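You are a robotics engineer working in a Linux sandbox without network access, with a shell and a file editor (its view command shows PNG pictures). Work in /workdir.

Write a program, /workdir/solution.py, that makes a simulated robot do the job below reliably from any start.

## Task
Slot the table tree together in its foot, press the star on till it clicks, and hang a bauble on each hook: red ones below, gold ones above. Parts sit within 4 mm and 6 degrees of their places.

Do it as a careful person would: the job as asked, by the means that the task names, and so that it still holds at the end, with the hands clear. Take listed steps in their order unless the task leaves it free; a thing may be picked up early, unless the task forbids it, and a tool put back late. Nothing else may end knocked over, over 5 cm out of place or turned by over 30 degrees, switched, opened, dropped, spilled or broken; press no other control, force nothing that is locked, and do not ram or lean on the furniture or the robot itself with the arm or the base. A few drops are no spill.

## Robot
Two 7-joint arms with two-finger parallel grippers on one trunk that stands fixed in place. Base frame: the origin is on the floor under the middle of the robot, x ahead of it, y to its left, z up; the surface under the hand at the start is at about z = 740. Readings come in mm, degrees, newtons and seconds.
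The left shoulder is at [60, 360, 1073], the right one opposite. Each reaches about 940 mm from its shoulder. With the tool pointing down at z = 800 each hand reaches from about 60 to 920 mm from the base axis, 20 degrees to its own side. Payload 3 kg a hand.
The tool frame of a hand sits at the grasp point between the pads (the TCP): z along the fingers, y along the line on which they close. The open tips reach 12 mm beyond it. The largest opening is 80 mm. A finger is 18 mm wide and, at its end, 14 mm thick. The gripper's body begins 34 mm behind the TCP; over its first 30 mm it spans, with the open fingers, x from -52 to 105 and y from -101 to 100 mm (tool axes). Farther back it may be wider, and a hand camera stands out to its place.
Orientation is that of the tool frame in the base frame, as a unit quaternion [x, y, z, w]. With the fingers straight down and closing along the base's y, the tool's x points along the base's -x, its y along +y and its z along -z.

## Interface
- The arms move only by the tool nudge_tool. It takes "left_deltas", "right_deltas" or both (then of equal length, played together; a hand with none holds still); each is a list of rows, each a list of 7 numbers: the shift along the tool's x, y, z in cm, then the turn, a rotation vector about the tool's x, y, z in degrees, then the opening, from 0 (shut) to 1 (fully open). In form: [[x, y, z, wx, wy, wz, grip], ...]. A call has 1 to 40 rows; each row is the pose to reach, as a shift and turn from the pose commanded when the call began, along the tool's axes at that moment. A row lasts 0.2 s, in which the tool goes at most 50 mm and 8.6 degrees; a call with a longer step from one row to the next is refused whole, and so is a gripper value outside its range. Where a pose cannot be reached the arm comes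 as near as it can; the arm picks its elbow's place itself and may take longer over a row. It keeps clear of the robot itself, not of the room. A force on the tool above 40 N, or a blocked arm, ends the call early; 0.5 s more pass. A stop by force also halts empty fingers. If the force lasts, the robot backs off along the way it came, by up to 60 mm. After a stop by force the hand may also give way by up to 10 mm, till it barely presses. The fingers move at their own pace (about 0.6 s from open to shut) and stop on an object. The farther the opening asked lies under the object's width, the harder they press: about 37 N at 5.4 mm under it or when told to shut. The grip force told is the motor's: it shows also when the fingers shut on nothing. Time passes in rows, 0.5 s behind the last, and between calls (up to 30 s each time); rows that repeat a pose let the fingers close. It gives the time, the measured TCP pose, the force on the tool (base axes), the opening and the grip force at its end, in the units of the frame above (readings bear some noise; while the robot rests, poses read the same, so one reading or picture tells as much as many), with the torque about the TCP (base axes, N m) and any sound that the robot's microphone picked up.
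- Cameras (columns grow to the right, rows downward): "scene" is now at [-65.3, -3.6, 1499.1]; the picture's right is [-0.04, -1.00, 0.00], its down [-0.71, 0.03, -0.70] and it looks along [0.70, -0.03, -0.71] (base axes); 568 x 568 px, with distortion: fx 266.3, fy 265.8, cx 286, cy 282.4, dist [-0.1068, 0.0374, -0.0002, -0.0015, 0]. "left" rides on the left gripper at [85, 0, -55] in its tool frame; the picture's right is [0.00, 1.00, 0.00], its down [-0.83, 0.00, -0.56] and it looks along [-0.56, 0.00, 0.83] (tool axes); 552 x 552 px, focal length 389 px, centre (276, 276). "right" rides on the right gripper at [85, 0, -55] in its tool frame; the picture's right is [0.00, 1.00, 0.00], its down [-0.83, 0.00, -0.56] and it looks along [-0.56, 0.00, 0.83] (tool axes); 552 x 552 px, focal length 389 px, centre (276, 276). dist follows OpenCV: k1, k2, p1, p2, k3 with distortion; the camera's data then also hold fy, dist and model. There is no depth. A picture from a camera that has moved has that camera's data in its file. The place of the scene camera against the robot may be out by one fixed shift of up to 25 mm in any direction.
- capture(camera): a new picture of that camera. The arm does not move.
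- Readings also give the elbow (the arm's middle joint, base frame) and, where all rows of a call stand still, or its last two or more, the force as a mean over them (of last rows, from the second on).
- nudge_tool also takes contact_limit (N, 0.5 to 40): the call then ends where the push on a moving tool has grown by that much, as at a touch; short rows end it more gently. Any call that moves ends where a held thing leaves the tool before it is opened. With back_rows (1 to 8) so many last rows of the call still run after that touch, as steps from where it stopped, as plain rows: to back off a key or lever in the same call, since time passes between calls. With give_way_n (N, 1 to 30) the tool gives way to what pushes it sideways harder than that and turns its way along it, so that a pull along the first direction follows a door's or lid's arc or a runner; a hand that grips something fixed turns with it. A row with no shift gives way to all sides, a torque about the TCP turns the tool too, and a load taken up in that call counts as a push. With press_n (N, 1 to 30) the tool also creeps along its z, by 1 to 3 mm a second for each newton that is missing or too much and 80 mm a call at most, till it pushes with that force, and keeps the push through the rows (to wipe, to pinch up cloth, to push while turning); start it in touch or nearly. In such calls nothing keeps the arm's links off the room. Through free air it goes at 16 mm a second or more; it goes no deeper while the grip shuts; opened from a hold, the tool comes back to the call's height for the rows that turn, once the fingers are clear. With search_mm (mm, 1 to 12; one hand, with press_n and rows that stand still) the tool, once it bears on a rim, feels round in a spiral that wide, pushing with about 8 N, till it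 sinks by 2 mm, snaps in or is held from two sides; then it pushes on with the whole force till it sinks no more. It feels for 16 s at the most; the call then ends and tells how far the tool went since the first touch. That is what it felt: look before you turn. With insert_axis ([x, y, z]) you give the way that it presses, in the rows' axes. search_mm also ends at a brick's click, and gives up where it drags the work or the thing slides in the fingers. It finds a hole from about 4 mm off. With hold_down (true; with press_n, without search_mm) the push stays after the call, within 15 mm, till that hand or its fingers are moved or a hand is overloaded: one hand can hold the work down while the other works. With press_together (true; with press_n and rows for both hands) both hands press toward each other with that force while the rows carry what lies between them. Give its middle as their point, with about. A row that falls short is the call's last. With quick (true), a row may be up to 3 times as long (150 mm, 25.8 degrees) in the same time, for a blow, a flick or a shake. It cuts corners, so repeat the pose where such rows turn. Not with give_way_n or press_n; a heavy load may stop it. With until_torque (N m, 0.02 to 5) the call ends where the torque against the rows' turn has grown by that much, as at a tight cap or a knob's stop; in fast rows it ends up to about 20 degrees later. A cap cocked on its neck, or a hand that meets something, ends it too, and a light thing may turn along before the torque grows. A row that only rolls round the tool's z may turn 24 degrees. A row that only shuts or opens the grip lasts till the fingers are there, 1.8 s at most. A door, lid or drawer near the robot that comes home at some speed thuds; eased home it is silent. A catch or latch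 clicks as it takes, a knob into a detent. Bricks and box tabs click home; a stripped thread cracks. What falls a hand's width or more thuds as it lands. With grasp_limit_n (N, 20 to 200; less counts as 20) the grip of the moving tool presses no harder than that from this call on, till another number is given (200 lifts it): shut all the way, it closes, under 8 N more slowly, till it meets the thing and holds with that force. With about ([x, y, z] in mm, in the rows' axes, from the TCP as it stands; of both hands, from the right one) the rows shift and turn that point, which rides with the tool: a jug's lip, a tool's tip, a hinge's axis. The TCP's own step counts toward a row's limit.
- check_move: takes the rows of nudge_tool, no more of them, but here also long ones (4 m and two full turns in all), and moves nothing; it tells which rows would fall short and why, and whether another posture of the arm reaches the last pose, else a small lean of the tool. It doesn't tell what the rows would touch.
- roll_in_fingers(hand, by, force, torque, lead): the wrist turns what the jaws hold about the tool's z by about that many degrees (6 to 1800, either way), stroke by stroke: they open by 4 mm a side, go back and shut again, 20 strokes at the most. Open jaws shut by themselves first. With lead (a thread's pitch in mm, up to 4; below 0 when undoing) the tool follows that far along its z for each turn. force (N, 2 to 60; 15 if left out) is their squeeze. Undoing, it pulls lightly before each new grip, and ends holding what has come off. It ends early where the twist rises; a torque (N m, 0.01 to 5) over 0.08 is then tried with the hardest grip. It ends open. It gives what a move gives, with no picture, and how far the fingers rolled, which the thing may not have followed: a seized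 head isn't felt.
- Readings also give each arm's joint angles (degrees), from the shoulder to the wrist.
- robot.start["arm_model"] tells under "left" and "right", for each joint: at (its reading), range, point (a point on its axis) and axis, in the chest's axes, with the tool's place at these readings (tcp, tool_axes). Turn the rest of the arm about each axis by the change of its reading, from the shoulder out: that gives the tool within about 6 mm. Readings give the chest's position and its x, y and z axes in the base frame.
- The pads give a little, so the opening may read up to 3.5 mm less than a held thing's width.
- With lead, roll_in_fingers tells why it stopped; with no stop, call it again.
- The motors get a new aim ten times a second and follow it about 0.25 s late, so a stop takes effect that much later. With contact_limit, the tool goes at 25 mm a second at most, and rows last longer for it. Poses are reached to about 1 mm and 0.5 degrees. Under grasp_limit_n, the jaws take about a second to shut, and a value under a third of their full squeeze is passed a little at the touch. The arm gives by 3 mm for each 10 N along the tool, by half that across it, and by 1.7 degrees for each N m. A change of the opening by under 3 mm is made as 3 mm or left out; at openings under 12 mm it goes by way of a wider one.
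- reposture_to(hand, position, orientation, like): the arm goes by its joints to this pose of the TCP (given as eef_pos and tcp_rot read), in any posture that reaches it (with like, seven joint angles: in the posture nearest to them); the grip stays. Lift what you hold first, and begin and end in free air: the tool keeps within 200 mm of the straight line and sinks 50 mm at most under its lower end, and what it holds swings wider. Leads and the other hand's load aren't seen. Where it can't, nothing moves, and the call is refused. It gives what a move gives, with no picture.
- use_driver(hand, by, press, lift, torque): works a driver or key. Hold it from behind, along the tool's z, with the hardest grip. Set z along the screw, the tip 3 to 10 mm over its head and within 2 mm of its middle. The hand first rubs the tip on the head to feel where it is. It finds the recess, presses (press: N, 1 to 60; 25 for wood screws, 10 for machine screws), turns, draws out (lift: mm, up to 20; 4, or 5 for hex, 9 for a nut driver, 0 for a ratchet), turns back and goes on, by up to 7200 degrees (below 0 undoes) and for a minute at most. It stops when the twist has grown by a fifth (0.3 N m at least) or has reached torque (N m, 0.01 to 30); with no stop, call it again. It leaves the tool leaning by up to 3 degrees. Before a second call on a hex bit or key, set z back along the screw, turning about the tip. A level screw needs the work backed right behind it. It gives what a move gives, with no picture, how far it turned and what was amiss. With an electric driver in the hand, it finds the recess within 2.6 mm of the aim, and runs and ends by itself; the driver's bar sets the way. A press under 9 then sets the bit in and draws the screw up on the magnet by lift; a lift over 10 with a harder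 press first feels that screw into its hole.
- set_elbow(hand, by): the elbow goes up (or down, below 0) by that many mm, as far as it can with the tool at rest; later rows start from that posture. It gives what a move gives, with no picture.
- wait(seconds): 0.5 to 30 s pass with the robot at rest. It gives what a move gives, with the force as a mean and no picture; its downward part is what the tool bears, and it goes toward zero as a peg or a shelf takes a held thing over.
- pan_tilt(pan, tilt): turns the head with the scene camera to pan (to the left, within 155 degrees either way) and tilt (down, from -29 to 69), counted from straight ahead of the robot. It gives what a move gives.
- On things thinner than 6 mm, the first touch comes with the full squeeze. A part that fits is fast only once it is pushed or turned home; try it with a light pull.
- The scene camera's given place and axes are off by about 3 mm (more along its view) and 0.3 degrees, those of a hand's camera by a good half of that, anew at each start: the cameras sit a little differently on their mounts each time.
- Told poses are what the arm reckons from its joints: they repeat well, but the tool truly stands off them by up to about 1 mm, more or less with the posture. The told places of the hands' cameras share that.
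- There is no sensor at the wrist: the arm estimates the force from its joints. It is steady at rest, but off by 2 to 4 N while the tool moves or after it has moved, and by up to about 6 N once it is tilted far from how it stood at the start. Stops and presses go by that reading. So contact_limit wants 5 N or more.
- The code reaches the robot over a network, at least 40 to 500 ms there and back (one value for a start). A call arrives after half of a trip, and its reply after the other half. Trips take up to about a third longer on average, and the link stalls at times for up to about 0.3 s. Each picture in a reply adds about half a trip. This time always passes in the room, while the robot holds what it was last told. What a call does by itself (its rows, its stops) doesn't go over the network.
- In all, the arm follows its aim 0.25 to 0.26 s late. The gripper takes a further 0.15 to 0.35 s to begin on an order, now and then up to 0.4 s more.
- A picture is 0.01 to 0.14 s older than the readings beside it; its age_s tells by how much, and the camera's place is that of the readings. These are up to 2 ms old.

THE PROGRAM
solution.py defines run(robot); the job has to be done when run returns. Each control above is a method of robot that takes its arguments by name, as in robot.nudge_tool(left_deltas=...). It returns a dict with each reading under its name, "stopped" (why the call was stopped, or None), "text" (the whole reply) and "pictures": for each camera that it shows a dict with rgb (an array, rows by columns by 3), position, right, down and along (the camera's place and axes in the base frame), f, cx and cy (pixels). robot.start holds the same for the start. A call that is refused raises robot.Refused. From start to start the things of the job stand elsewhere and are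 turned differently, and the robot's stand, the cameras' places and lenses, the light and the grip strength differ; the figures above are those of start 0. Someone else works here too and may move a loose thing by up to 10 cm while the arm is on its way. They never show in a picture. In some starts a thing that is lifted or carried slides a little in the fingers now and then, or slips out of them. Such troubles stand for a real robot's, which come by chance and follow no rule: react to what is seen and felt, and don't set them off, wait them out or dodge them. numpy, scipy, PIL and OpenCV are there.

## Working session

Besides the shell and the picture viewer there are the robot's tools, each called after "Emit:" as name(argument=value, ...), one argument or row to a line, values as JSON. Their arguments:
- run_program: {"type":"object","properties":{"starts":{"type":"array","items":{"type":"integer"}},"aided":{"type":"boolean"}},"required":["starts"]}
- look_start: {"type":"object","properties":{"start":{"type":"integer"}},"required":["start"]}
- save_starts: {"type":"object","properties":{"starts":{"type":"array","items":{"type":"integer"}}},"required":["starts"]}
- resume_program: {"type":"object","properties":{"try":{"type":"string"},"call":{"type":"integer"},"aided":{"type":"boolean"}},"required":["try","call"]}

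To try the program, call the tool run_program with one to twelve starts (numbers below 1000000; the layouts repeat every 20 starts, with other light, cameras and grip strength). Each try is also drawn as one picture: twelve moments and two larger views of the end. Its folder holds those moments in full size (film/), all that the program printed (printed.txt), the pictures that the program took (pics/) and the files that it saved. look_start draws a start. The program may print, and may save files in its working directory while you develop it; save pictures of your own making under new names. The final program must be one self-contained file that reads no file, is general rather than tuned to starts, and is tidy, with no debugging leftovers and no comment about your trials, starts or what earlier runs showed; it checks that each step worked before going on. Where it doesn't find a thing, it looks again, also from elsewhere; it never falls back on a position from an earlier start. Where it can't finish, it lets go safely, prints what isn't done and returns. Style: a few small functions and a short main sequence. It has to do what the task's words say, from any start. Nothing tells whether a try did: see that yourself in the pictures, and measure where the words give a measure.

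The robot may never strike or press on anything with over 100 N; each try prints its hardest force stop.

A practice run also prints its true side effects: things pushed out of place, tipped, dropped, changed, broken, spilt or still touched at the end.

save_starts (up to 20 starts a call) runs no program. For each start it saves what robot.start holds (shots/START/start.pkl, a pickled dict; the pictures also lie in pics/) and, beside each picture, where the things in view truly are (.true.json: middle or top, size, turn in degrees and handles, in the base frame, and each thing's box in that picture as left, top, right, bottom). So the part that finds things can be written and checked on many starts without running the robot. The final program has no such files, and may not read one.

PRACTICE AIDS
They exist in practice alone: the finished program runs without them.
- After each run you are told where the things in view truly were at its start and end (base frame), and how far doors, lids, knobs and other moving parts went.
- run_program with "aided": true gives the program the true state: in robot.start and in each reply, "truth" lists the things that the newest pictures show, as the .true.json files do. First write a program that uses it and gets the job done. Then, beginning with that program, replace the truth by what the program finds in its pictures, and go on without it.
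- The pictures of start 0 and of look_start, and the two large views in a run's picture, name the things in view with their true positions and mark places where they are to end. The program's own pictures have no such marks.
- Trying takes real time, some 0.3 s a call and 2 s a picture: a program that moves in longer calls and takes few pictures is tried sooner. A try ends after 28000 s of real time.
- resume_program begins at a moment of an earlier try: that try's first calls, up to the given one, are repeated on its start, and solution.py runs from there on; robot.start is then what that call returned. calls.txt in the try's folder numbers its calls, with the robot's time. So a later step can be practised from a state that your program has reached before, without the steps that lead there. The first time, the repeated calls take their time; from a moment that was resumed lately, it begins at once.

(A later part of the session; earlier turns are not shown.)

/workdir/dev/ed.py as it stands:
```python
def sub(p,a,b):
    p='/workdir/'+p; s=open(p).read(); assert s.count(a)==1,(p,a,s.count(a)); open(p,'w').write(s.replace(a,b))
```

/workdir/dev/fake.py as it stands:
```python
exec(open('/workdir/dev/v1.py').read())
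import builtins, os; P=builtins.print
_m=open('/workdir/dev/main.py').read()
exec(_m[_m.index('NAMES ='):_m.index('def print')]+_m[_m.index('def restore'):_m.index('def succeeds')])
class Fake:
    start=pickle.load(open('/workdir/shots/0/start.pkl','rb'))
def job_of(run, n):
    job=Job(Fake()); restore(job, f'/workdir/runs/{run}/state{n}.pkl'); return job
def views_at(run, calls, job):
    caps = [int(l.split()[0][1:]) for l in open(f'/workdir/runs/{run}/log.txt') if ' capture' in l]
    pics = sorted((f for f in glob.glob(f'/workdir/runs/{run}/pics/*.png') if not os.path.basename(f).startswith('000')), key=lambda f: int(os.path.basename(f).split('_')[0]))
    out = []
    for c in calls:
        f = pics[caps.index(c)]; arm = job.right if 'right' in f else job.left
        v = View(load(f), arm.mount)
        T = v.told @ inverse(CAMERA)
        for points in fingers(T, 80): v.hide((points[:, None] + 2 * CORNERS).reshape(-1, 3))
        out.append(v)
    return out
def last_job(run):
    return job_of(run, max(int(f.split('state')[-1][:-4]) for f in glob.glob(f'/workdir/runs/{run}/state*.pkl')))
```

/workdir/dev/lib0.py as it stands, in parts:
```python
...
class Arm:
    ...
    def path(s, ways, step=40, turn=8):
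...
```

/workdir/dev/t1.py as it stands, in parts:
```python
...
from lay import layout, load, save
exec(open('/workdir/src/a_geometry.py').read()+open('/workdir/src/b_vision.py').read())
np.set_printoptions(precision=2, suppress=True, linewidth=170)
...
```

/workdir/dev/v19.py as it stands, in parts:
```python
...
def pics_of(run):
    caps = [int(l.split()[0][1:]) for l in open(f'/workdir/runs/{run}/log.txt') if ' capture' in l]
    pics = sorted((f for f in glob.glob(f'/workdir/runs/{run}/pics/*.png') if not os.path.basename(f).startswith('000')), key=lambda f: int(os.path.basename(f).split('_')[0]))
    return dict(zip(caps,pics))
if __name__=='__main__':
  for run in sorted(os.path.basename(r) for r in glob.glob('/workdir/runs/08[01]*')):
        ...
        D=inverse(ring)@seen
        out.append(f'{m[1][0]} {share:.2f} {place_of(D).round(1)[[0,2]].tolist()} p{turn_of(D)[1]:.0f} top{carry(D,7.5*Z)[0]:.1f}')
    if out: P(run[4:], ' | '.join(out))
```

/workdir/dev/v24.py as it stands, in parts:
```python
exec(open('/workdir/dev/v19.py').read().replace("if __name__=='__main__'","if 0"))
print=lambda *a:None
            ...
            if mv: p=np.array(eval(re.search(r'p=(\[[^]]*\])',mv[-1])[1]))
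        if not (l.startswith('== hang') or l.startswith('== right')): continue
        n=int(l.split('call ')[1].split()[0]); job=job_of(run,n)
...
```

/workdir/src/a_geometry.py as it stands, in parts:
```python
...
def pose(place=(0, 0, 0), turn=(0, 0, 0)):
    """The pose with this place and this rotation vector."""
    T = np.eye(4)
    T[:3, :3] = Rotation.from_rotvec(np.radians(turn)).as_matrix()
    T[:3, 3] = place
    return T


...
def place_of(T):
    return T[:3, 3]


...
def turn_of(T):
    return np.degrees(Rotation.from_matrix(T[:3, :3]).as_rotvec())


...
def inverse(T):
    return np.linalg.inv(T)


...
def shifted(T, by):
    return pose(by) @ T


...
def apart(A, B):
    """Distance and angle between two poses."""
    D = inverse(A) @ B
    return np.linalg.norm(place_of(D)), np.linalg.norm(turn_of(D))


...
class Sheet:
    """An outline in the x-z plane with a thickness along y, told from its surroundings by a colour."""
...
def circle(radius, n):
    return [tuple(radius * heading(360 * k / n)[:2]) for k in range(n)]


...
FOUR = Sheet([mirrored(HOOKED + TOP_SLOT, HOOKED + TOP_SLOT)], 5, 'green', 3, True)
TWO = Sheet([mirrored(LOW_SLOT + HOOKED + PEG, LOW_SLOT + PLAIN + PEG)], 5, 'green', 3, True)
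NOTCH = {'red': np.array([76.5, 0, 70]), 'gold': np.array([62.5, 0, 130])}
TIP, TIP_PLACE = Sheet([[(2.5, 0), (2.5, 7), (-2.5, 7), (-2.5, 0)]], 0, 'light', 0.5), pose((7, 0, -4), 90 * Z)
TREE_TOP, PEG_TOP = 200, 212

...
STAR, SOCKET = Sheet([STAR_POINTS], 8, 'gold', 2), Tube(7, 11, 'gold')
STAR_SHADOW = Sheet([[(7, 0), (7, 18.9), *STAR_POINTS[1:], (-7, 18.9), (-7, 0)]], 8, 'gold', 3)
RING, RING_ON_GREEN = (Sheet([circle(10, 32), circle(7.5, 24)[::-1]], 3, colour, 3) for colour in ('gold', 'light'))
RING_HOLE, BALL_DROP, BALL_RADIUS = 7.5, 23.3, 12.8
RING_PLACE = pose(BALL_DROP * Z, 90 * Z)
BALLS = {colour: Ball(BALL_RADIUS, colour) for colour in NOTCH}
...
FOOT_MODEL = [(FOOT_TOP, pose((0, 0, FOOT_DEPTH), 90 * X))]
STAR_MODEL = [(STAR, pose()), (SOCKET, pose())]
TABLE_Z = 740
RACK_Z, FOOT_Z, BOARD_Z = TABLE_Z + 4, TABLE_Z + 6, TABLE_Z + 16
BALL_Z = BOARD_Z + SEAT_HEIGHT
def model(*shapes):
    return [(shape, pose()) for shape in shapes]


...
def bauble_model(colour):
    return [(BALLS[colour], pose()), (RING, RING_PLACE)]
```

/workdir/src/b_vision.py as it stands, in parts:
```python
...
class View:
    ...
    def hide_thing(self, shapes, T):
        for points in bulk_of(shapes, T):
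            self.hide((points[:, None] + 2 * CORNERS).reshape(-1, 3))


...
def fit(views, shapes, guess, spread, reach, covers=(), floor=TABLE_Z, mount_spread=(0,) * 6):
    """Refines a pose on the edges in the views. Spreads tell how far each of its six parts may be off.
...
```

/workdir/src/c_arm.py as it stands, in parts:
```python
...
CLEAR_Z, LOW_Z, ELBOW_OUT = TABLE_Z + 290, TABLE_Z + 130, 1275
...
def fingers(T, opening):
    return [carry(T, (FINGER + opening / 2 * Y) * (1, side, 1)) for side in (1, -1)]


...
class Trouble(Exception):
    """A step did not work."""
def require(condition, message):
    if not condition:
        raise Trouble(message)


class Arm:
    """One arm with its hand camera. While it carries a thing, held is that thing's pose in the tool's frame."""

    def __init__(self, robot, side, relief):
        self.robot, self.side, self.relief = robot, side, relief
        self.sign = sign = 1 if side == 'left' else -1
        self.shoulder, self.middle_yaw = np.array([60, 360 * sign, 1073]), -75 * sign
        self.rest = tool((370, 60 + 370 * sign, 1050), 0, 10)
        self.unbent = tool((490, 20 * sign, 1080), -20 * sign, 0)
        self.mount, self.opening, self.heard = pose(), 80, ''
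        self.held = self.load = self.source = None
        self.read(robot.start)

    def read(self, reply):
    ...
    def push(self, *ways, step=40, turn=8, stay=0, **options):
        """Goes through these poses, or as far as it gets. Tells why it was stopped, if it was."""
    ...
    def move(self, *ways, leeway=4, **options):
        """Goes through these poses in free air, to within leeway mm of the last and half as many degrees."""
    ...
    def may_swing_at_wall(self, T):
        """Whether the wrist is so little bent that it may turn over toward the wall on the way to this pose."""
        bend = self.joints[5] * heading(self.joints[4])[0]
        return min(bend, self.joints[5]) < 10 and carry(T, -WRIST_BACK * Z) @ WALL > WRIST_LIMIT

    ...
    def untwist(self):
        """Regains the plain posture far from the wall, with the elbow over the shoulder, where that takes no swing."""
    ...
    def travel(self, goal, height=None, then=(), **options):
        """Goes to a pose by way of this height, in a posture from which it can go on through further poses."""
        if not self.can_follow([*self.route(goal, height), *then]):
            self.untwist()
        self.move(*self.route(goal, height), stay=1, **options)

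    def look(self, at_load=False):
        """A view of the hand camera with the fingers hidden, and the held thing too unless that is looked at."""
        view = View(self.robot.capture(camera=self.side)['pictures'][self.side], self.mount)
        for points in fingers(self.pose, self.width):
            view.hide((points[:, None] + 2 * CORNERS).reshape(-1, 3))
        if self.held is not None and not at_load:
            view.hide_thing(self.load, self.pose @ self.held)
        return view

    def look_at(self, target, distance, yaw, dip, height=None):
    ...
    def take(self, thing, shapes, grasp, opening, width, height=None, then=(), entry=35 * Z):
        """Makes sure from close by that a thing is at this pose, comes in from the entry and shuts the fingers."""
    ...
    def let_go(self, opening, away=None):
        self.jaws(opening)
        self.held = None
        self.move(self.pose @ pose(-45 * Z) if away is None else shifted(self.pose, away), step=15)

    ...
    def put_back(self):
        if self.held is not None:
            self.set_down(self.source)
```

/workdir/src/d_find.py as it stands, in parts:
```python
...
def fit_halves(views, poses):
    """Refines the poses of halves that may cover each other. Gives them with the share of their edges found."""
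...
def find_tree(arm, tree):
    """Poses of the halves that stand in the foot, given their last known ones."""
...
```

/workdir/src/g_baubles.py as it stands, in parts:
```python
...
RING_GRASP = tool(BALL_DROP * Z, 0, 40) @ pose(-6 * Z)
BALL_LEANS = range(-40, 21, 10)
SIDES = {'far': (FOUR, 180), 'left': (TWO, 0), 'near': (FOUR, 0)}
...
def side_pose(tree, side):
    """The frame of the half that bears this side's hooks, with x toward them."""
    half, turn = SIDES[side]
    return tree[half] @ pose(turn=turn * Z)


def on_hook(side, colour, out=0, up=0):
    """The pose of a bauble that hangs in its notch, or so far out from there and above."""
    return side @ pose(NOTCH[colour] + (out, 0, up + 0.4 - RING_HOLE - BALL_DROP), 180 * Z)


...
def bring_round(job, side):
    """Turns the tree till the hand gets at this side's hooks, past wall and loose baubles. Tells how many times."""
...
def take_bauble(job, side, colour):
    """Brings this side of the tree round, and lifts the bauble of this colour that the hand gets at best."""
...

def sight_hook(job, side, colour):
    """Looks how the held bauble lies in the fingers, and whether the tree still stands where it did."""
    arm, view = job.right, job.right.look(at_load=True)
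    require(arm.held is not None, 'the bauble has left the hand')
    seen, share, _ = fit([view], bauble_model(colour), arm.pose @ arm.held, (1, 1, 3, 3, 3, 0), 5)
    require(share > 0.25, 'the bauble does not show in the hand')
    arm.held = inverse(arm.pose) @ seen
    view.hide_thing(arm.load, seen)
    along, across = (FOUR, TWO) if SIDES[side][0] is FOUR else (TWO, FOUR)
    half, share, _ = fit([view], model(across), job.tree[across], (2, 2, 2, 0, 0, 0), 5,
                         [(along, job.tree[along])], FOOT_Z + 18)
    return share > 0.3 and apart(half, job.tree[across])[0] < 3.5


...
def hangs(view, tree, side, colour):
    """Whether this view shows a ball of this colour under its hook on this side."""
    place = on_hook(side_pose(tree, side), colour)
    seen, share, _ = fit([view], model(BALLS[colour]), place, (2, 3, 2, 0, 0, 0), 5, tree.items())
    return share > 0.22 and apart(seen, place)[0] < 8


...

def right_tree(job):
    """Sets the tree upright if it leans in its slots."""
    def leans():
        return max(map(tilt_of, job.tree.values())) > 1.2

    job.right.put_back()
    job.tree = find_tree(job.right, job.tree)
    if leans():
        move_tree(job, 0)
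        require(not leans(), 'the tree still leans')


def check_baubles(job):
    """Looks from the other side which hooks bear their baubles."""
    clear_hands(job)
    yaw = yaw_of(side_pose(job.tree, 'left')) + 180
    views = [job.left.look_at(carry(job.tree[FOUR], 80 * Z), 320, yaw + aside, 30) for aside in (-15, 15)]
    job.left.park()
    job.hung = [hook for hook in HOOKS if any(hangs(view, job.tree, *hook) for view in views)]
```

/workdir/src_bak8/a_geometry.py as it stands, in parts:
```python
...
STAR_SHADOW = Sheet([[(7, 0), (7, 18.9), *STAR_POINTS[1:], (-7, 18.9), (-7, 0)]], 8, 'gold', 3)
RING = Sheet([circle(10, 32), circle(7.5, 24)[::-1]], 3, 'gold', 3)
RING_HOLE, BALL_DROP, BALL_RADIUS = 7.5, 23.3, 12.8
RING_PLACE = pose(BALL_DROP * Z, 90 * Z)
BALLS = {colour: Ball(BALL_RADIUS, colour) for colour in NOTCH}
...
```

```bash
cd /workdir && cat > dev/v25.py <<'E'
exec(open('/workdir/dev/v19.py').read().replace("if __name__=='__main__'","if 0"))
print=lambda *a:None
for run in sorted(os.path.basename(r) for r in glob.glob('/workdir/runs/'+sys.argv[1]+'*')):
    L=open(f'/workdir/runs/{run}/log.txt').read().splitlines(); first={}; 
    for i,l in enumerate(L):
        if not l.startswith(('== hang','== right','== check')): continue
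        n=int(l.split('call ')[1].split()[0]); job=job_of(run,n)
        if not job.hung: continue
        cs=[int(x.split()[0][1:]) for x in L[i:i+30] if ' capture' in x][:2]
        views=views_at(run,cs,job)
        tree,share=fit_halves(views,job.tree); out=[]
        for side,colour in job.hung if 'check' in l else job.hung[-1:]:
            place=on_hook(side_pose(tree,side),colour)
            seen,sh,_=fit(views,model(BALLS[colour]),place,(3,3,3,0,0,0),6,tree.items())
            d=place_of(inverse(place)@seen); first.setdefault((side,colour),d)
            out.append(f'{first[side,colour][1]:.1f}>'+','.join(f'{x:.1f}' for x in d))
        if 'check' in l: P(run[4:], f'{share:.2f}', ' | '.join(out))
E
python dev/v25.py "08[01]"
```

```text
start41 0.72 -1.6>-0.3,0.7,-0.5 | -2.4>-0.7,0.5,-0.5 | -0.6>-2.3,0.2,-0.4 | -0.8>-0.9,0.0,0.1 | -0.4>0.9,0.1,-0.5 | -0.7>0.7,-0.1,-0.1
start42 0.59 -0.9>-0.3,0.3,-0.3 | -0.1>-2.1,-0.2,0.1 | -0.1>-2.3,0.5,-0.3 | -0.3>-3.6,1.5,0.1 | 0.2>0.4,0.1,-0.7 | -1.8>-0.6,-2.0,-0.1
start44 0.70 -2.6>-0.8,-0.2,-0.3 | -2.0>-0.1,-0.5,-0.2 | -2.8>0.9,-2.5,0.3 | -2.1>0.6,-2.4,-0.6 | -2.7>0.9,-2.4,0.0 | -1.7>0.5,-2.0,0.1
start47 0.67 0.3>-0.9,-0.2,-0.2 | -2.3>-1.9,-0.3,-0.3 | 0.4>-2.1,0.3,-0.4 | -1.3>-2.2,-0.5,0.1 | 0.5>-0.3,0.1,-0.9 | -1.2>0.7,-2.5,-0.3
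start101 0.70 0.1>-0.8,-0.2,-0.2 | -1.6>1.2,-0.1,-0.4 | 0.2>-0.2,0.2,-0.3 | 0.1>-1.5,0.1,-0.0 | -2.0>-0.1,-1.9,0.1 | -0.6>-0.9,-0.6,-0.2
start107 0.68 -1.2>-2.4,0.8,-1.4 | 0.0>-2.4,0.0,-0.6 | 0.1>-3.7,0.3,-0.8 | -1.7>-1.8,-1.7,0.6 | -1.0>-1.5,-1.9,-1.6 | -2.4>-1.1,-2.9,-0.4
start110 0.59 -2.7>-1.2,0.2,-0.4 | -2.0>0.1,0.5,-0.7 | -2.8>-0.7,-2.4,0.2 | -2.1>0.3,-1.7,0.6 | -1.4>-0.9,-0.9,-0.7 | 0.0>-4.3,0.2,2.6
start114 0.63 -2.4>-0.3,0.6,-0.7 | -2.4>0.1,0.1,-0.4 | -1.0>1.6,-0.7,-0.2 | -0.6>-0.5,-0.4,-0.0 | -1.0>-0.1,-0.7,-0.5 | -0.2>-1.0,0.6,-0.2
start117 0.61 -0.3>-1.0,0.0,-0.6 | -2.1>-0.7,-0.3,-0.2 | -0.1>-1.7,0.2,-0.4 | -1.0>-2.1,-1.2,-0.0 | -2.5>0.0,-2.4,-0.1 | -2.3>-0.9,-2.4,0.2
start119 0.68 -2.3>-0.3,0.4,-0.6 | 0.1>-0.5,-0.1,-0.3 | 0.1>-0.7,0.2,-0.3 | -2.0>0.2,-2.6,-0.6 | -0.1>-1.5,0.4,-0.4 | -2.2>0.6,-1.8,0.2
```

```bash
cd /workdir && cat > /tmp/e.py <<'E'
exec(open('/workdir/dev/ed.py').read())
f='src/a_geometry.py'
sub(f,'''RING, RING_ON_GREEN = (Sheet([circle(10, 32), circle(7.5, 24)[::-1]], 3, colour, 3) for colour in ('gold', 'light'))
''','''RING = Sheet([circle(10, 32), circle(7.5, 24)[::-1]], 3, 'gold', 3)
RING_ON_GREEN = Sheet([circle(10, 48), circle(7.5, 48)[::-1]], 3, 'light', 3)
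''')
sub(f,'''TIP, TIP_PLACE = Sheet([[(2.5, 0), (2.5, 7), (-2.5, 7), (-2.5, 0)]], 0, 'light', 0.5), pose((7, 0, -4), 90 * Z)
''','''HOOK_TIP = Sheet([[(2.5, 0), (2.5, 7), (-2.5, 7), (-2.5, 0)]], 0, 'light', 0.5)
''')
sub(f,'''STAR_MODEL = [(STAR, pose()), (SOCKET, pose())]
''','''STAR_MODEL = [(STAR, pose()), (SOCKET, pose())]
NOTCH_MODEL = [(HOOK_TIP, pose((7, 0, -4), 90 * Z))]
''')
f='src/c_arm.py'
sub(f,"self.mount, self.opening, self.heard = pose(), 80, ''","self.mount, self.opening, self.heard, self.views = pose(), 80, '', []")
sub(f,'''            view.hide_thing(self.load, self.pose @ self.held)
''','''            view.hide_thing(self.load, self.pose @ self.held)
        self.views = [*self.views[-1:], view]
''')
sub(f,'''    """One arm with its hand camera. While it carries a thing, held is that thing's pose in the tool's frame."""
''','''    """One arm with its hand camera and that camera's last two views.

    While it carries a thing, load is that thing's model, held its pose in the tool's frame and source where it was.
    """
''')
f='src/g_baubles.py'
s=open('/workdir/'+f).read()
a,b=s.index('def sight_hook'),s.index('def right_tree')
s=s[:a]+'''def note_ring(arm, colour):
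    """Sees, against the tree, how far the held bauble's ring has slid and rolled in the fingers. Gives the view."""
    view, centred = arm.look(at_load=True), pose(-BALL_DROP * Z)
    require(arm.held is not None, 'the bauble has left the hand')
    ring = arm.pose @ arm.held @ inverse(centred)
    seen, share, _ = fit([view], [(BALLS[colour], centred), (RING_ON_GREEN, centred @ RING_PLACE)], ring,
                         (1, 2, 3, 10, 10, 0), 5)
    require(share > 0.25, 'the bauble does not show in the hand')
    view.hide_thing(model(BALLS[colour]), seen @ centred)
    slip = inverse(ring) @ seen
    arm.held = arm.held @ inverse(centred) @ pose(place_of(slip), turn_of(slip) * X) @ centred
    return view


def bring_to_hook(job, side, colour):
    """Brings the held bauble's ring before the tip of its hook, if the tree still stands where it did."""
    def grip(out, up):
        return on_hook(side_pose(job.tree, side), colour, out, up) @ inverse(arm.held)

    arm = job.right
    out, _, up = NOTCH['gold'] + (55, 0, 15) - NOTCH[colour]
    if arm.may_swing_at_wall(grip(out, up)):
        arm.untwist()
    require(arm.held is not None, 'the bauble has left the hand')
    arm.travel(grip(out, up), LOW_Z, then=[grip(18, OVER_TIP), grip(0, OVER_TIP), grip(0, 0), grip(70, 30)])
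    along, across = (FOUR, TWO) if SIDES[side][0] is FOUR else (TWO, FOUR)
    half, share, _ = fit([note_ring(arm, colour)], model(across), job.tree[across], (2, 2, 2, 0, 0, 0), 5,
                         [(along, job.tree[along])], FOOT_Z + 18)
    require(share > 0.3 and apart(half, job.tree[across])[0] < 3.5, 'the tree has moved')
    arm.move(grip(18, OVER_TIP), step=10)


def seat_bauble(job, side, colour):
    """Passes the ring over the hook's tip and lets it go in the notch, right in the middle, or it would hang askew."""
    def grip(frame, up):
        require(arm.held is not None, 'the bauble has left the hand')
        return on_hook(frame, colour, 0, up) @ inverse(arm.held)

    arm, frame, notch = job.right, side_pose(job.tree, side), pose(NOTCH[colour])
    try:
        arm.move(grip(frame, OVER_TIP), step=4, stay=1)
        seen = fit([note_ring(arm, colour)], NOTCH_MODEL, frame @ notch, (0, 2, 0, 0, 0, 0), 3)[0]
        goal = grip(seen @ inverse(notch), 2)
        for _ in range(10):
            arm.move(goal, step=2, stay=1)
            if abs((inverse(goal) @ arm.pose)[1, 3]) < 0.25:
                break
    finally:
        arm.let_go(32, away=70 * frame[:3, 0] + 30 * Z)


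def off_notch(views, tree, side, colour):
    """How far from its place a ball of this colour shows under its hook on this side, or None if none does."""
    place = on_hook(side_pose(tree, side), colour)
    seen, share, _ = fit(views, model(BALLS[colour]), place, (2, 3, 2, 0, 0, 0), 6, tree.items())
    return place_of(inverse(place) @ seen) if share > 0.22 and apart(seen, place)[0] < 10 else None


def hang_bauble(job, side, colour):
    """Works till a bauble of this colour is seen to hang straight in the notch of its hook on this side."""
    arm = job.right
    arm.put_back()
    for _ in range(5):
        job.tree = find_tree(arm, job.tree)
        off = off_notch(arm.views, job.tree, side, colour)
        if off is None:
            take_bauble(job, side, colour)
            bring_to_hook(job, side, colour)
            seat_bauble(job, side, colour)
        elif np.all(np.abs(off) < NOTCH_PLAY):
            return job.hung.append((side, colour))
        elif not bring_round(job, side):
            bauble = on_hook(side_pose(job.tree, side), colour, -off[0], off[2])
            arm.take(bauble, bauble_model(colour), RING_GRASP, 34, 20, entry=-30 * bauble[:3, 0] + 10 * Z)
            arm.push(shifted(arm.pose, (OVER_TIP - off[2]) * Z), step=2)
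            seat_bauble(job, side, colour)
    raise Trouble('the bauble does not hang straight on its hook')


'''+s[b:]
open('/workdir/'+f,'w').write(s)
sub(f,"if any(hangs(view, job.tree, *hook) for view in views)]","if any(off_notch([view], job.tree, *hook) is not None for view in views)]")
sub(f,'''BALL_LEANS = range''','''OVER_TIP, NOTCH_PLAY = 6.5, (3, 1.6, 1.6)
BALL_LEANS = range''')
E
python /tmp/e.py; awk 'length>120' src/*.py; sed -n 60,90p dev/log.py; cat dev/sab.py | head -50
```

```text
def lit(T): return f'pose({place_of(T).round(2).tolist()}, {turn_of(T).round(3).tolist()})'
def _hush(f, tell):
    def g(*a, **k):
        _quiet[0] += 1
        try: r = f(*a, **k)
        finally: _quiet[0] -= 1
        print('  ' + f.__name__, tell(r)); return r
    return g
fit_halves = _hush(fit_halves, lambda r: f'{r[1]:.2f} ' + ' '.join(('four ' if h is FOUR else 'two ') + show(T) for h, T in r[0].items()))
spot_baubles = _hush(spot_baubles, lambda r: ' '.join(f'{c[0]}{place_of(T).round()}y{yaw_of(T):.0f}t{tilt_of(T):.0f}' for c, T in r))
_note = note_slip
def note_slip(arm, half, view):
    before, _quiet[0] = arm.held, _quiet[0] + 1
    try: _note(arm, half, view)
    finally: _quiet[0] -= 1
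    fit([view], model(half), arm.pose @ arm.held, (3, 3, 3, 0, 0, 0), 4)
    D = arm.held @ inverse(before); print('  slip', arm.side, place_of(D), turn_of(D))
spot_anyhow = _hush(spot_anyhow, lambda r: f'{r[1]:.2f} {show(r[0])}')
import os, sys
_rng = np.random.default_rng(int.from_bytes(os.urandom(4), 'little'))
SAB = dict(SAB_PLAN(_rng))   # (taker, n) -> (push number, fraction)
_push, _take, _st = Arm.push, Arm.take, {'n': {}, 'k': 0, 'plan': None}
def take(self, thing, shapes, grasp, opening, width, *a, **k):
    _take(self, thing, shapes, grasp, opening, width, *a, **k)
    who = sys._getframe(1).f_code.co_name
    if who == 'take_half': who = NAMES[shapes[0][0]]
    _st['n'][who] = _st['n'].get(who, 0) + 1
    _st['k'], _st['plan'] = 0, SAB.get((who, _st['n'][who]))
def push(self, *ways, **kw):
    if self.held is not None and self.opening == 0 and _st['plan'] and apart(self.pose, ways[-1])[0] > 10:
        _st['k'] += 1
        if _st['k'] == _st['plan'][0]:
            poses = between(self.pose, ways, kw.get('step', 40), kw.get('turn', 8))[:36]; frac = _st['plan'][1]; _st['plan'] = None
            n = int(len(poses) * frac); poses = (poses + [poses[-1]] * 4)[:n + 4]
            rows = self.rows(poses)
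            for row in rows[self.side + '_deltas'][n:]: row[6] = (self.width + 9) / 80
            T = poses[min(n + 2, len(poses) - 1)] @ self.held
            self.read(self.robot.nudge_tool(**rows))
            print(f'DROP: {self.robot.step} call {self.robot.n} from {place_of(T)}')
            self.held = None; self.opening = self.width
            _push(self, shifted(self.pose, 30 * Z), stay=2); self.jaws(0)
            return 'the held thing left the tool'
    return _push(self, *ways, **kw)
Arm.push, Arm.take = push, take
```

```bash
cd /workdir && ls && wc -l src/* && cat src/g_baubles.py
```

```text
build.py
dev
final_candidate1.py
final_candidate2.py
log.txt
pics
runs
shots
solution.py
src
src_bak1
src_bak2
src_bak3
src_bak4
src_bak5
src_bak6
src_bak7
src_bak8
start0
tab.py
  257 src/a_geometry.py
  253 src/b_vision.py
  312 src/c_arm.py
  183 src/d_find.py
   59 src/d_g_stand.py
  282 src/e_tree.py
  102 src/f_star.py
  252 src/g_baubles.py
  125 src/h_main.py
 1825 total
# ---------------------------------------------------------------- hanging the baubles

RING_GRASP = tool(BALL_DROP * Z, 0, 40) @ pose(-6 * Z)
OVER_TIP, NOTCH_PLAY = 6.5, (3, 1.6, 1.6)
BALL_LEANS = range(-40, 21, 10)
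SIDES = {'far': (FOUR, 180), 'left': (TWO, 0), 'near': (FOUR, 0)}
HOOKS = list(itertools.product(SIDES, NOTCH))


def side_pose(tree, side):
    """The frame of the half that bears this side's hooks, with x toward them."""
    half, turn = SIDES[side]
    return tree[half] @ pose(turn=turn * Z)


def on_hook(side, colour, out=0, up=0):
    """The pose of a bauble that hangs in its notch, or so far out from there and above."""
    return side @ pose(NOTCH[colour] + (out, 0, up + 0.4 - RING_HOLE - BALL_DROP), 180 * Z)


def loose_baubles(job, colour):
    """The baubles on the board or near it, and if none of them has this colour, those where one turns up."""
    def spot(view):
        return next((T for kind, T in spot_baubles([view], job.hanging()) if kind == colour), None)

    baubles = spot_baubles(two_views(job.right, place_of(job.board), 320), job.hanging())
    if colour not in dict(baubles):
        baubles.append((colour, seek(job.right, spot, [], colour + ' bauble')[0]))
    return baubles


def move_tree(job, angle, by=0 * X):
    """Takes the tree by the star, sets it upright, slides it by so much and turns it as far as the wrist allows."""
    arm, leaning = job.right, job.tree[TWO] @ job.star
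    star = upright(place_of(leaning), yaw_of(leaning))
    way = (place_of(job.tree[FOUR]) + by - place_of(star)) * (1, 1, 0)
    for stroke, lean in itertools.product((angle, angle / 2, angle / 4), (0, 15, 30)):
        grasps = [tool(38 * Z, flip, lean) for flip in (0, 180)]
        grasp = min(grasps, key=lambda grasp: abs(wrap(arm.roll(star @ grasp) + stroke / 2)))
        shares = np.linspace(0, 1, 2 + int(max(abs(stroke) / 5, np.linalg.norm(way) / 4)))
        arc = [shifted(star, share * way) @ pose(turn=share * stroke * Z) @ grasp for share in shares]
        if arm.can_reach(*arc):
            arm.take(leaning, STAR_MODEL, inverse(leaning) @ arc[0], 32, 8, then=arc)
            start = arm.pose
            try:
                arm.move(*arc[1:])
            finally:
                job.tree = job.after_move(bearing(arm.pose[:3, 1]) - bearing(start[:3, 1]), by).tree
                arm.let_go(32)
            job.tree = find_tree(arm, job.tree)
            return
    raise Trouble('the star is out of reach')


def tree_moves(job):
    """Turns and slides that leave the tree near its place, within reach and clear of other things: the least first."""
    now, others = place_of(job.tree[FOUR]), Relief(job.low_things()[1:])
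    places = [place_of(job.foot) + far * heading(way) for far in (20, 38) for way in range(0, 360, 45)]
    places = [p for p in places if others.below(p + 1.8 * DISC) > 0
              and job.right.slack(tool(p + (TREE_TOP + 38) * Z, job.right.facing(pose(p)), 0)) > 20]
    return [(angle, p - now) for p in [now, *places] for angle in (0, 15, -15, 30, -30, 45, -45, 60, -60)]


def bring_round(job, side):
    """Turns the tree till the hand gets at this side's hooks, past wall and loose baubles. Tells how many times."""
    def room(T):
        hands = [on_hook(T, colour, out) @ RING_GRASP for colour in NOTCH for out in (0, 20, 40)]
        return min(min(relief.room(H, 32), job.right.wall_gap(H), job.right.slack(H) - 10) for H in hands)

    ahead, relief = job.right.facing(job.tree[FOUR]) + 180, Relief(job.low_things())
    for turns in range(4):
        now = side_pose(job.tree, side)
        if abs(wrap(yaw_of(now) - ahead)) < 45 and room(now) > 3:
            return turns
        liked = job.foot_yaw if side == 'near' else ahead
        ways = [ahead + turn for turn in range(-40, 41, 5)]
        way = min(ways, key=lambda way: (-min(room(upright(place_of(now), way)), 12), abs(wrap(way - liked))))
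        move_tree(job, wrap(way - yaw_of(now) - 60) + 60)
    raise Trouble('the tree does not come round')


def ring_toward_hand(job, bauble):
    """The bauble's pose with the side of its ring toward the hand that the hand gets at, if there is one."""
    T = bauble @ pose(turn=180 * round(wrap(30 - yaw_of(bauble)) / 180) * Z)
    sides = [T, T @ pose(turn=180 * Z)] if tilt_of(T) > 15 else [T]
    return next((T for T in sides if job.right.fits(job.relief(bauble), T @ RING_GRASP, 34)), None)


def ball_grip(centre, yaw, lean):
    return tool(centre, yaw, lean) @ pose(-6 * Z)


def ball_grasps(bauble, board):
    """Grasps round a bauble's ball, each with its lean, and an opening that lets the fingers past the ring."""
    for yaw, lean, aside in itertools.product(yaw_of(board) + np.arange(0, 360, 15), BALL_LEANS, (0, 4, -4)):
        grasp = inverse(bauble) @ ball_grip(place_of(bauble) + aside * heading(yaw), yaw, lean)
        x, y, z = carry(inverse(grasp) @ RING_PLACE, RING.bulk).T
        jut = np.max(np.abs(y) * (np.abs(x) < 13) * (z < 14))
        yield grasp, lean, np.clip(2 * jut + 18, 2 * BALL_RADIUS + 16, 80)


def stand_bauble(job, colour, bauble):
    """Sets a bauble in a free seat, as nearly upright as the hand can, or first moves the tree out of its way."""
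    def ways_in(relief):
        return sum(job.right.fits(relief, bauble @ grasp, opening) for grasp, _, opening in grasps)

    def bother(grasp, lean, opening, end):
        tilt, off_centre = tilt_of(ball_grip(0 * Z, 0, end) @ inverse(grasp)), np.linalg.norm(carry(grasp, 6 * Z))
        twist = abs(wrap(bearing((bauble @ grasp)[:3, 1]) - job.right.facing(bauble) - 100))
        return tilt + np.hypot(lean, end) / 5 + 10 * (opening + off_centre) + max(twist - 100, 0)

    def plan(grasp, _, opening, end):
        turns = (ball_grip(0 * Z, way, end) @ inverse(grasp) for way in range(0, 360, 30))
        return grasp, opening, (shifted(T, seat - place_of(T)) for T in turns for seat in seats)

    grasps, relief = list(ball_grasps(bauble, job.board)), job.relief(bauble)
    if not ways_in(relief):
        move = max(tree_moves(job), key=lambda move: min(ways_in(job.after_move(*move).relief(bauble)), 6))
        if move[0] or move[1].any():
            return move_tree(job, *move)
    seats = carry(job.board, np.vstack(list(SEATS.values())) + (SEAT_HEIGHT + 2) * Z)
    seats = [seat for seat in seats if relief.below(seat + DISC / 2) > 0]
    moves = sorted(((*way_in, end) for way_in in grasps for end in BALL_LEANS), key=lambda move: bother(*move))
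    stand_up(job, relief, bauble, bauble_model(colour), 2 * BALL_RADIUS, itertools.starmap(plan, moves))


def take_bauble(job, side, colour):
    """Brings this side of the tree round, and lifts the bauble of this colour that the hand gets at best."""
    def bother(bauble):
        free, standing = ring_toward_hand(job, bauble) is not None, tilt_of(bauble) < 15
        return not free, standing != free, place_of(bauble) @ heading(30)

    arm = job.right
    for _ in range(8):
        job.loose = loose_baubles(job, colour)
        chosen = min((T for kind, T in job.loose if kind == colour), key=bother)
        job.loose = [(kind, T) for kind, T in job.loose if T is not chosen]
        if ring_toward_hand(job, chosen) is not None:
            bring_round(job, side)
        height = LOW_Z if apart(chosen, job.board)[0] < 100 else None
        seen = spot_baubles(two_views(arm, carry(chosen, 8 * Z), 180, height), job.hanging())
        seen = sorted((T for kind, T in seen if kind == colour), key=lambda T: apart(T, chosen))
        require(seen and apart(seen[0], chosen)[0] < 50, 'the bauble is no longer where it was seen')
        bauble = ring_toward_hand(job, seen[0])
        if bauble is None:
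            stand_bauble(job, colour, seen[0])
        elif not bring_round(job, side):
            arm.take(bauble, bauble_model(colour), RING_GRASP, 34, 20, height)
            return arm.lift()
    raise Trouble('the bauble does not stay standing')


def note_ring(arm, colour):
    """Sees, against the tree, how far the held bauble's ring has slid and rolled in the fingers. Gives the view."""
    view, centred = arm.look(at_load=True), pose(-BALL_DROP * Z)
    require(arm.held is not None, 'the bauble has left the hand')
    ring = arm.pose @ arm.held @ inverse(centred)
    seen, share, _ = fit([view], [(BALLS[colour], centred), (RING_ON_GREEN, centred @ RING_PLACE)], ring,
                         (1, 2, 3, 10, 10, 0), 5)
    require(share > 0.25, 'the bauble does not show in the hand')
    view.hide_thing(model(BALLS[colour]), seen @ centred)
    slip = inverse(ring) @ seen
    arm.held = arm.held @ inverse(centred) @ pose(place_of(slip), turn_of(slip) * X) @ centred
    return view


def bring_to_hook(job, side, colour):
    """Brings the held bauble's ring before the tip of its hook, if the tree still stands where it did."""
    def grip(out, up):
        return on_hook(side_pose(job.tree, side), colour, out, up) @ inverse(arm.held)

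    arm = job.right
    out, _, up = NOTCH['gold'] + (55, 0, 15) - NOTCH[colour]
    if arm.may_swing_at_wall(grip(out, up)):
        arm.untwist()
    require(arm.held is not None, 'the bauble has left the hand')
    arm.travel(grip(out, up), LOW_Z, then=[grip(18, OVER_TIP), grip(0, OVER_TIP), grip(0, 0), grip(70, 30)])
    along, across = (FOUR, TWO) if SIDES[side][0] is FOUR else (TWO, FOUR)
    half, share, _ = fit([note_ring(arm, colour)], model(across), job.tree[across], (2, 2, 2, 0, 0, 0), 5,
                         [(along, job.tree[along])], FOOT_Z + 18)
    require(share > 0.3 and apart(half, job.tree[across])[0] < 3.5, 'the tree has moved')
    arm.move(grip(18, OVER_TIP), step=10)


def seat_bauble(job, side, colour):
    """Passes the ring over the hook's tip and lets it go in the notch, right in the middle, or it would hang askew."""
    def grip(frame, up):
        require(arm.held is not None, 'the bauble has left the hand')
        return on_hook(frame, colour, 0, up) @ inverse(arm.held)

    arm, frame, notch = job.right, side_pose(job.tree, side), pose(NOTCH[colour])
    try:
        arm.move(grip(frame, OVER_TIP), step=4, stay=1)
        seen = fit([note_ring(arm, colour)], NOTCH_MODEL, frame @ notch, (0, 2, 0, 0, 0, 0), 3)[0]
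        goal = grip(seen @ inverse(notch), 2)
        for _ in range(10):
            arm.move(goal, step=2, stay=1)
            if abs((inverse(goal) @ arm.pose)[1, 3]) < 0.25:
                break
    finally:
        arm.let_go(32, away=70 * frame[:3, 0] + 30 * Z)


def off_notch(views, tree, side, colour):
    """How far from its place a ball of this colour shows under its hook on this side, or None if none does."""
    place = on_hook(side_pose(tree, side), colour)
    seen, share, _ = fit(views, model(BALLS[colour]), place, (2, 3, 2, 0, 0, 0), 6, tree.items())
    return place_of(inverse(place) @ seen) if share > 0.22 and apart(seen, place)[0] < 10 else None


def hang_bauble(job, side, colour):
    """Works till a bauble of this colour is seen to hang straight in the notch of its hook on this side."""
    arm = job.right
    arm.put_back()
    for _ in range(5):
        job.tree = find_tree(arm, job.tree)
        off = off_notch(arm.views, job.tree, side, colour)
        if off is None:
            take_bauble(job, side, colour)
            bring_to_hook(job, side, colour)
            seat_bauble(job, side, colour)
        elif np.all(np.abs(off) < NOTCH_PLAY):
            return job.hung.append((side, colour))
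        elif not bring_round(job, side):
            bauble = on_hook(side_pose(job.tree, side), colour, -off[0], off[2])
            arm.take(bauble, bauble_model(colour), RING_GRASP, 34, 20, entry=-30 * bauble[:3, 0] + 10 * Z)
            arm.push(shifted(arm.pose, (OVER_TIP - off[2]) * Z), step=2)
            seat_bauble(job, side, colour)
    raise Trouble('the bauble does not hang straight on its hook')


def right_tree(job):
    """Sets the tree upright if it leans in its slots."""
    def leans():
        return max(map(tilt_of, job.tree.values())) > 1.2

    job.right.put_back()
    job.tree = find_tree(job.right, job.tree)
    if leans():
        move_tree(job, 0)
        require(not leans(), 'the tree still leans')


def check_baubles(job):
    """Looks from the other side which hooks bear their baubles."""
    clear_hands(job)
    yaw = yaw_of(side_pose(job.tree, 'left')) + 180
    views = [job.left.look_at(carry(job.tree[FOUR], 80 * Z), 320, yaw + aside, 30) for aside in (-15, 15)]
    job.left.park()
    job.hung = [hook for hook in HOOKS if any(off_notch([view], job.tree, *hook) is not None for view in views)]
```

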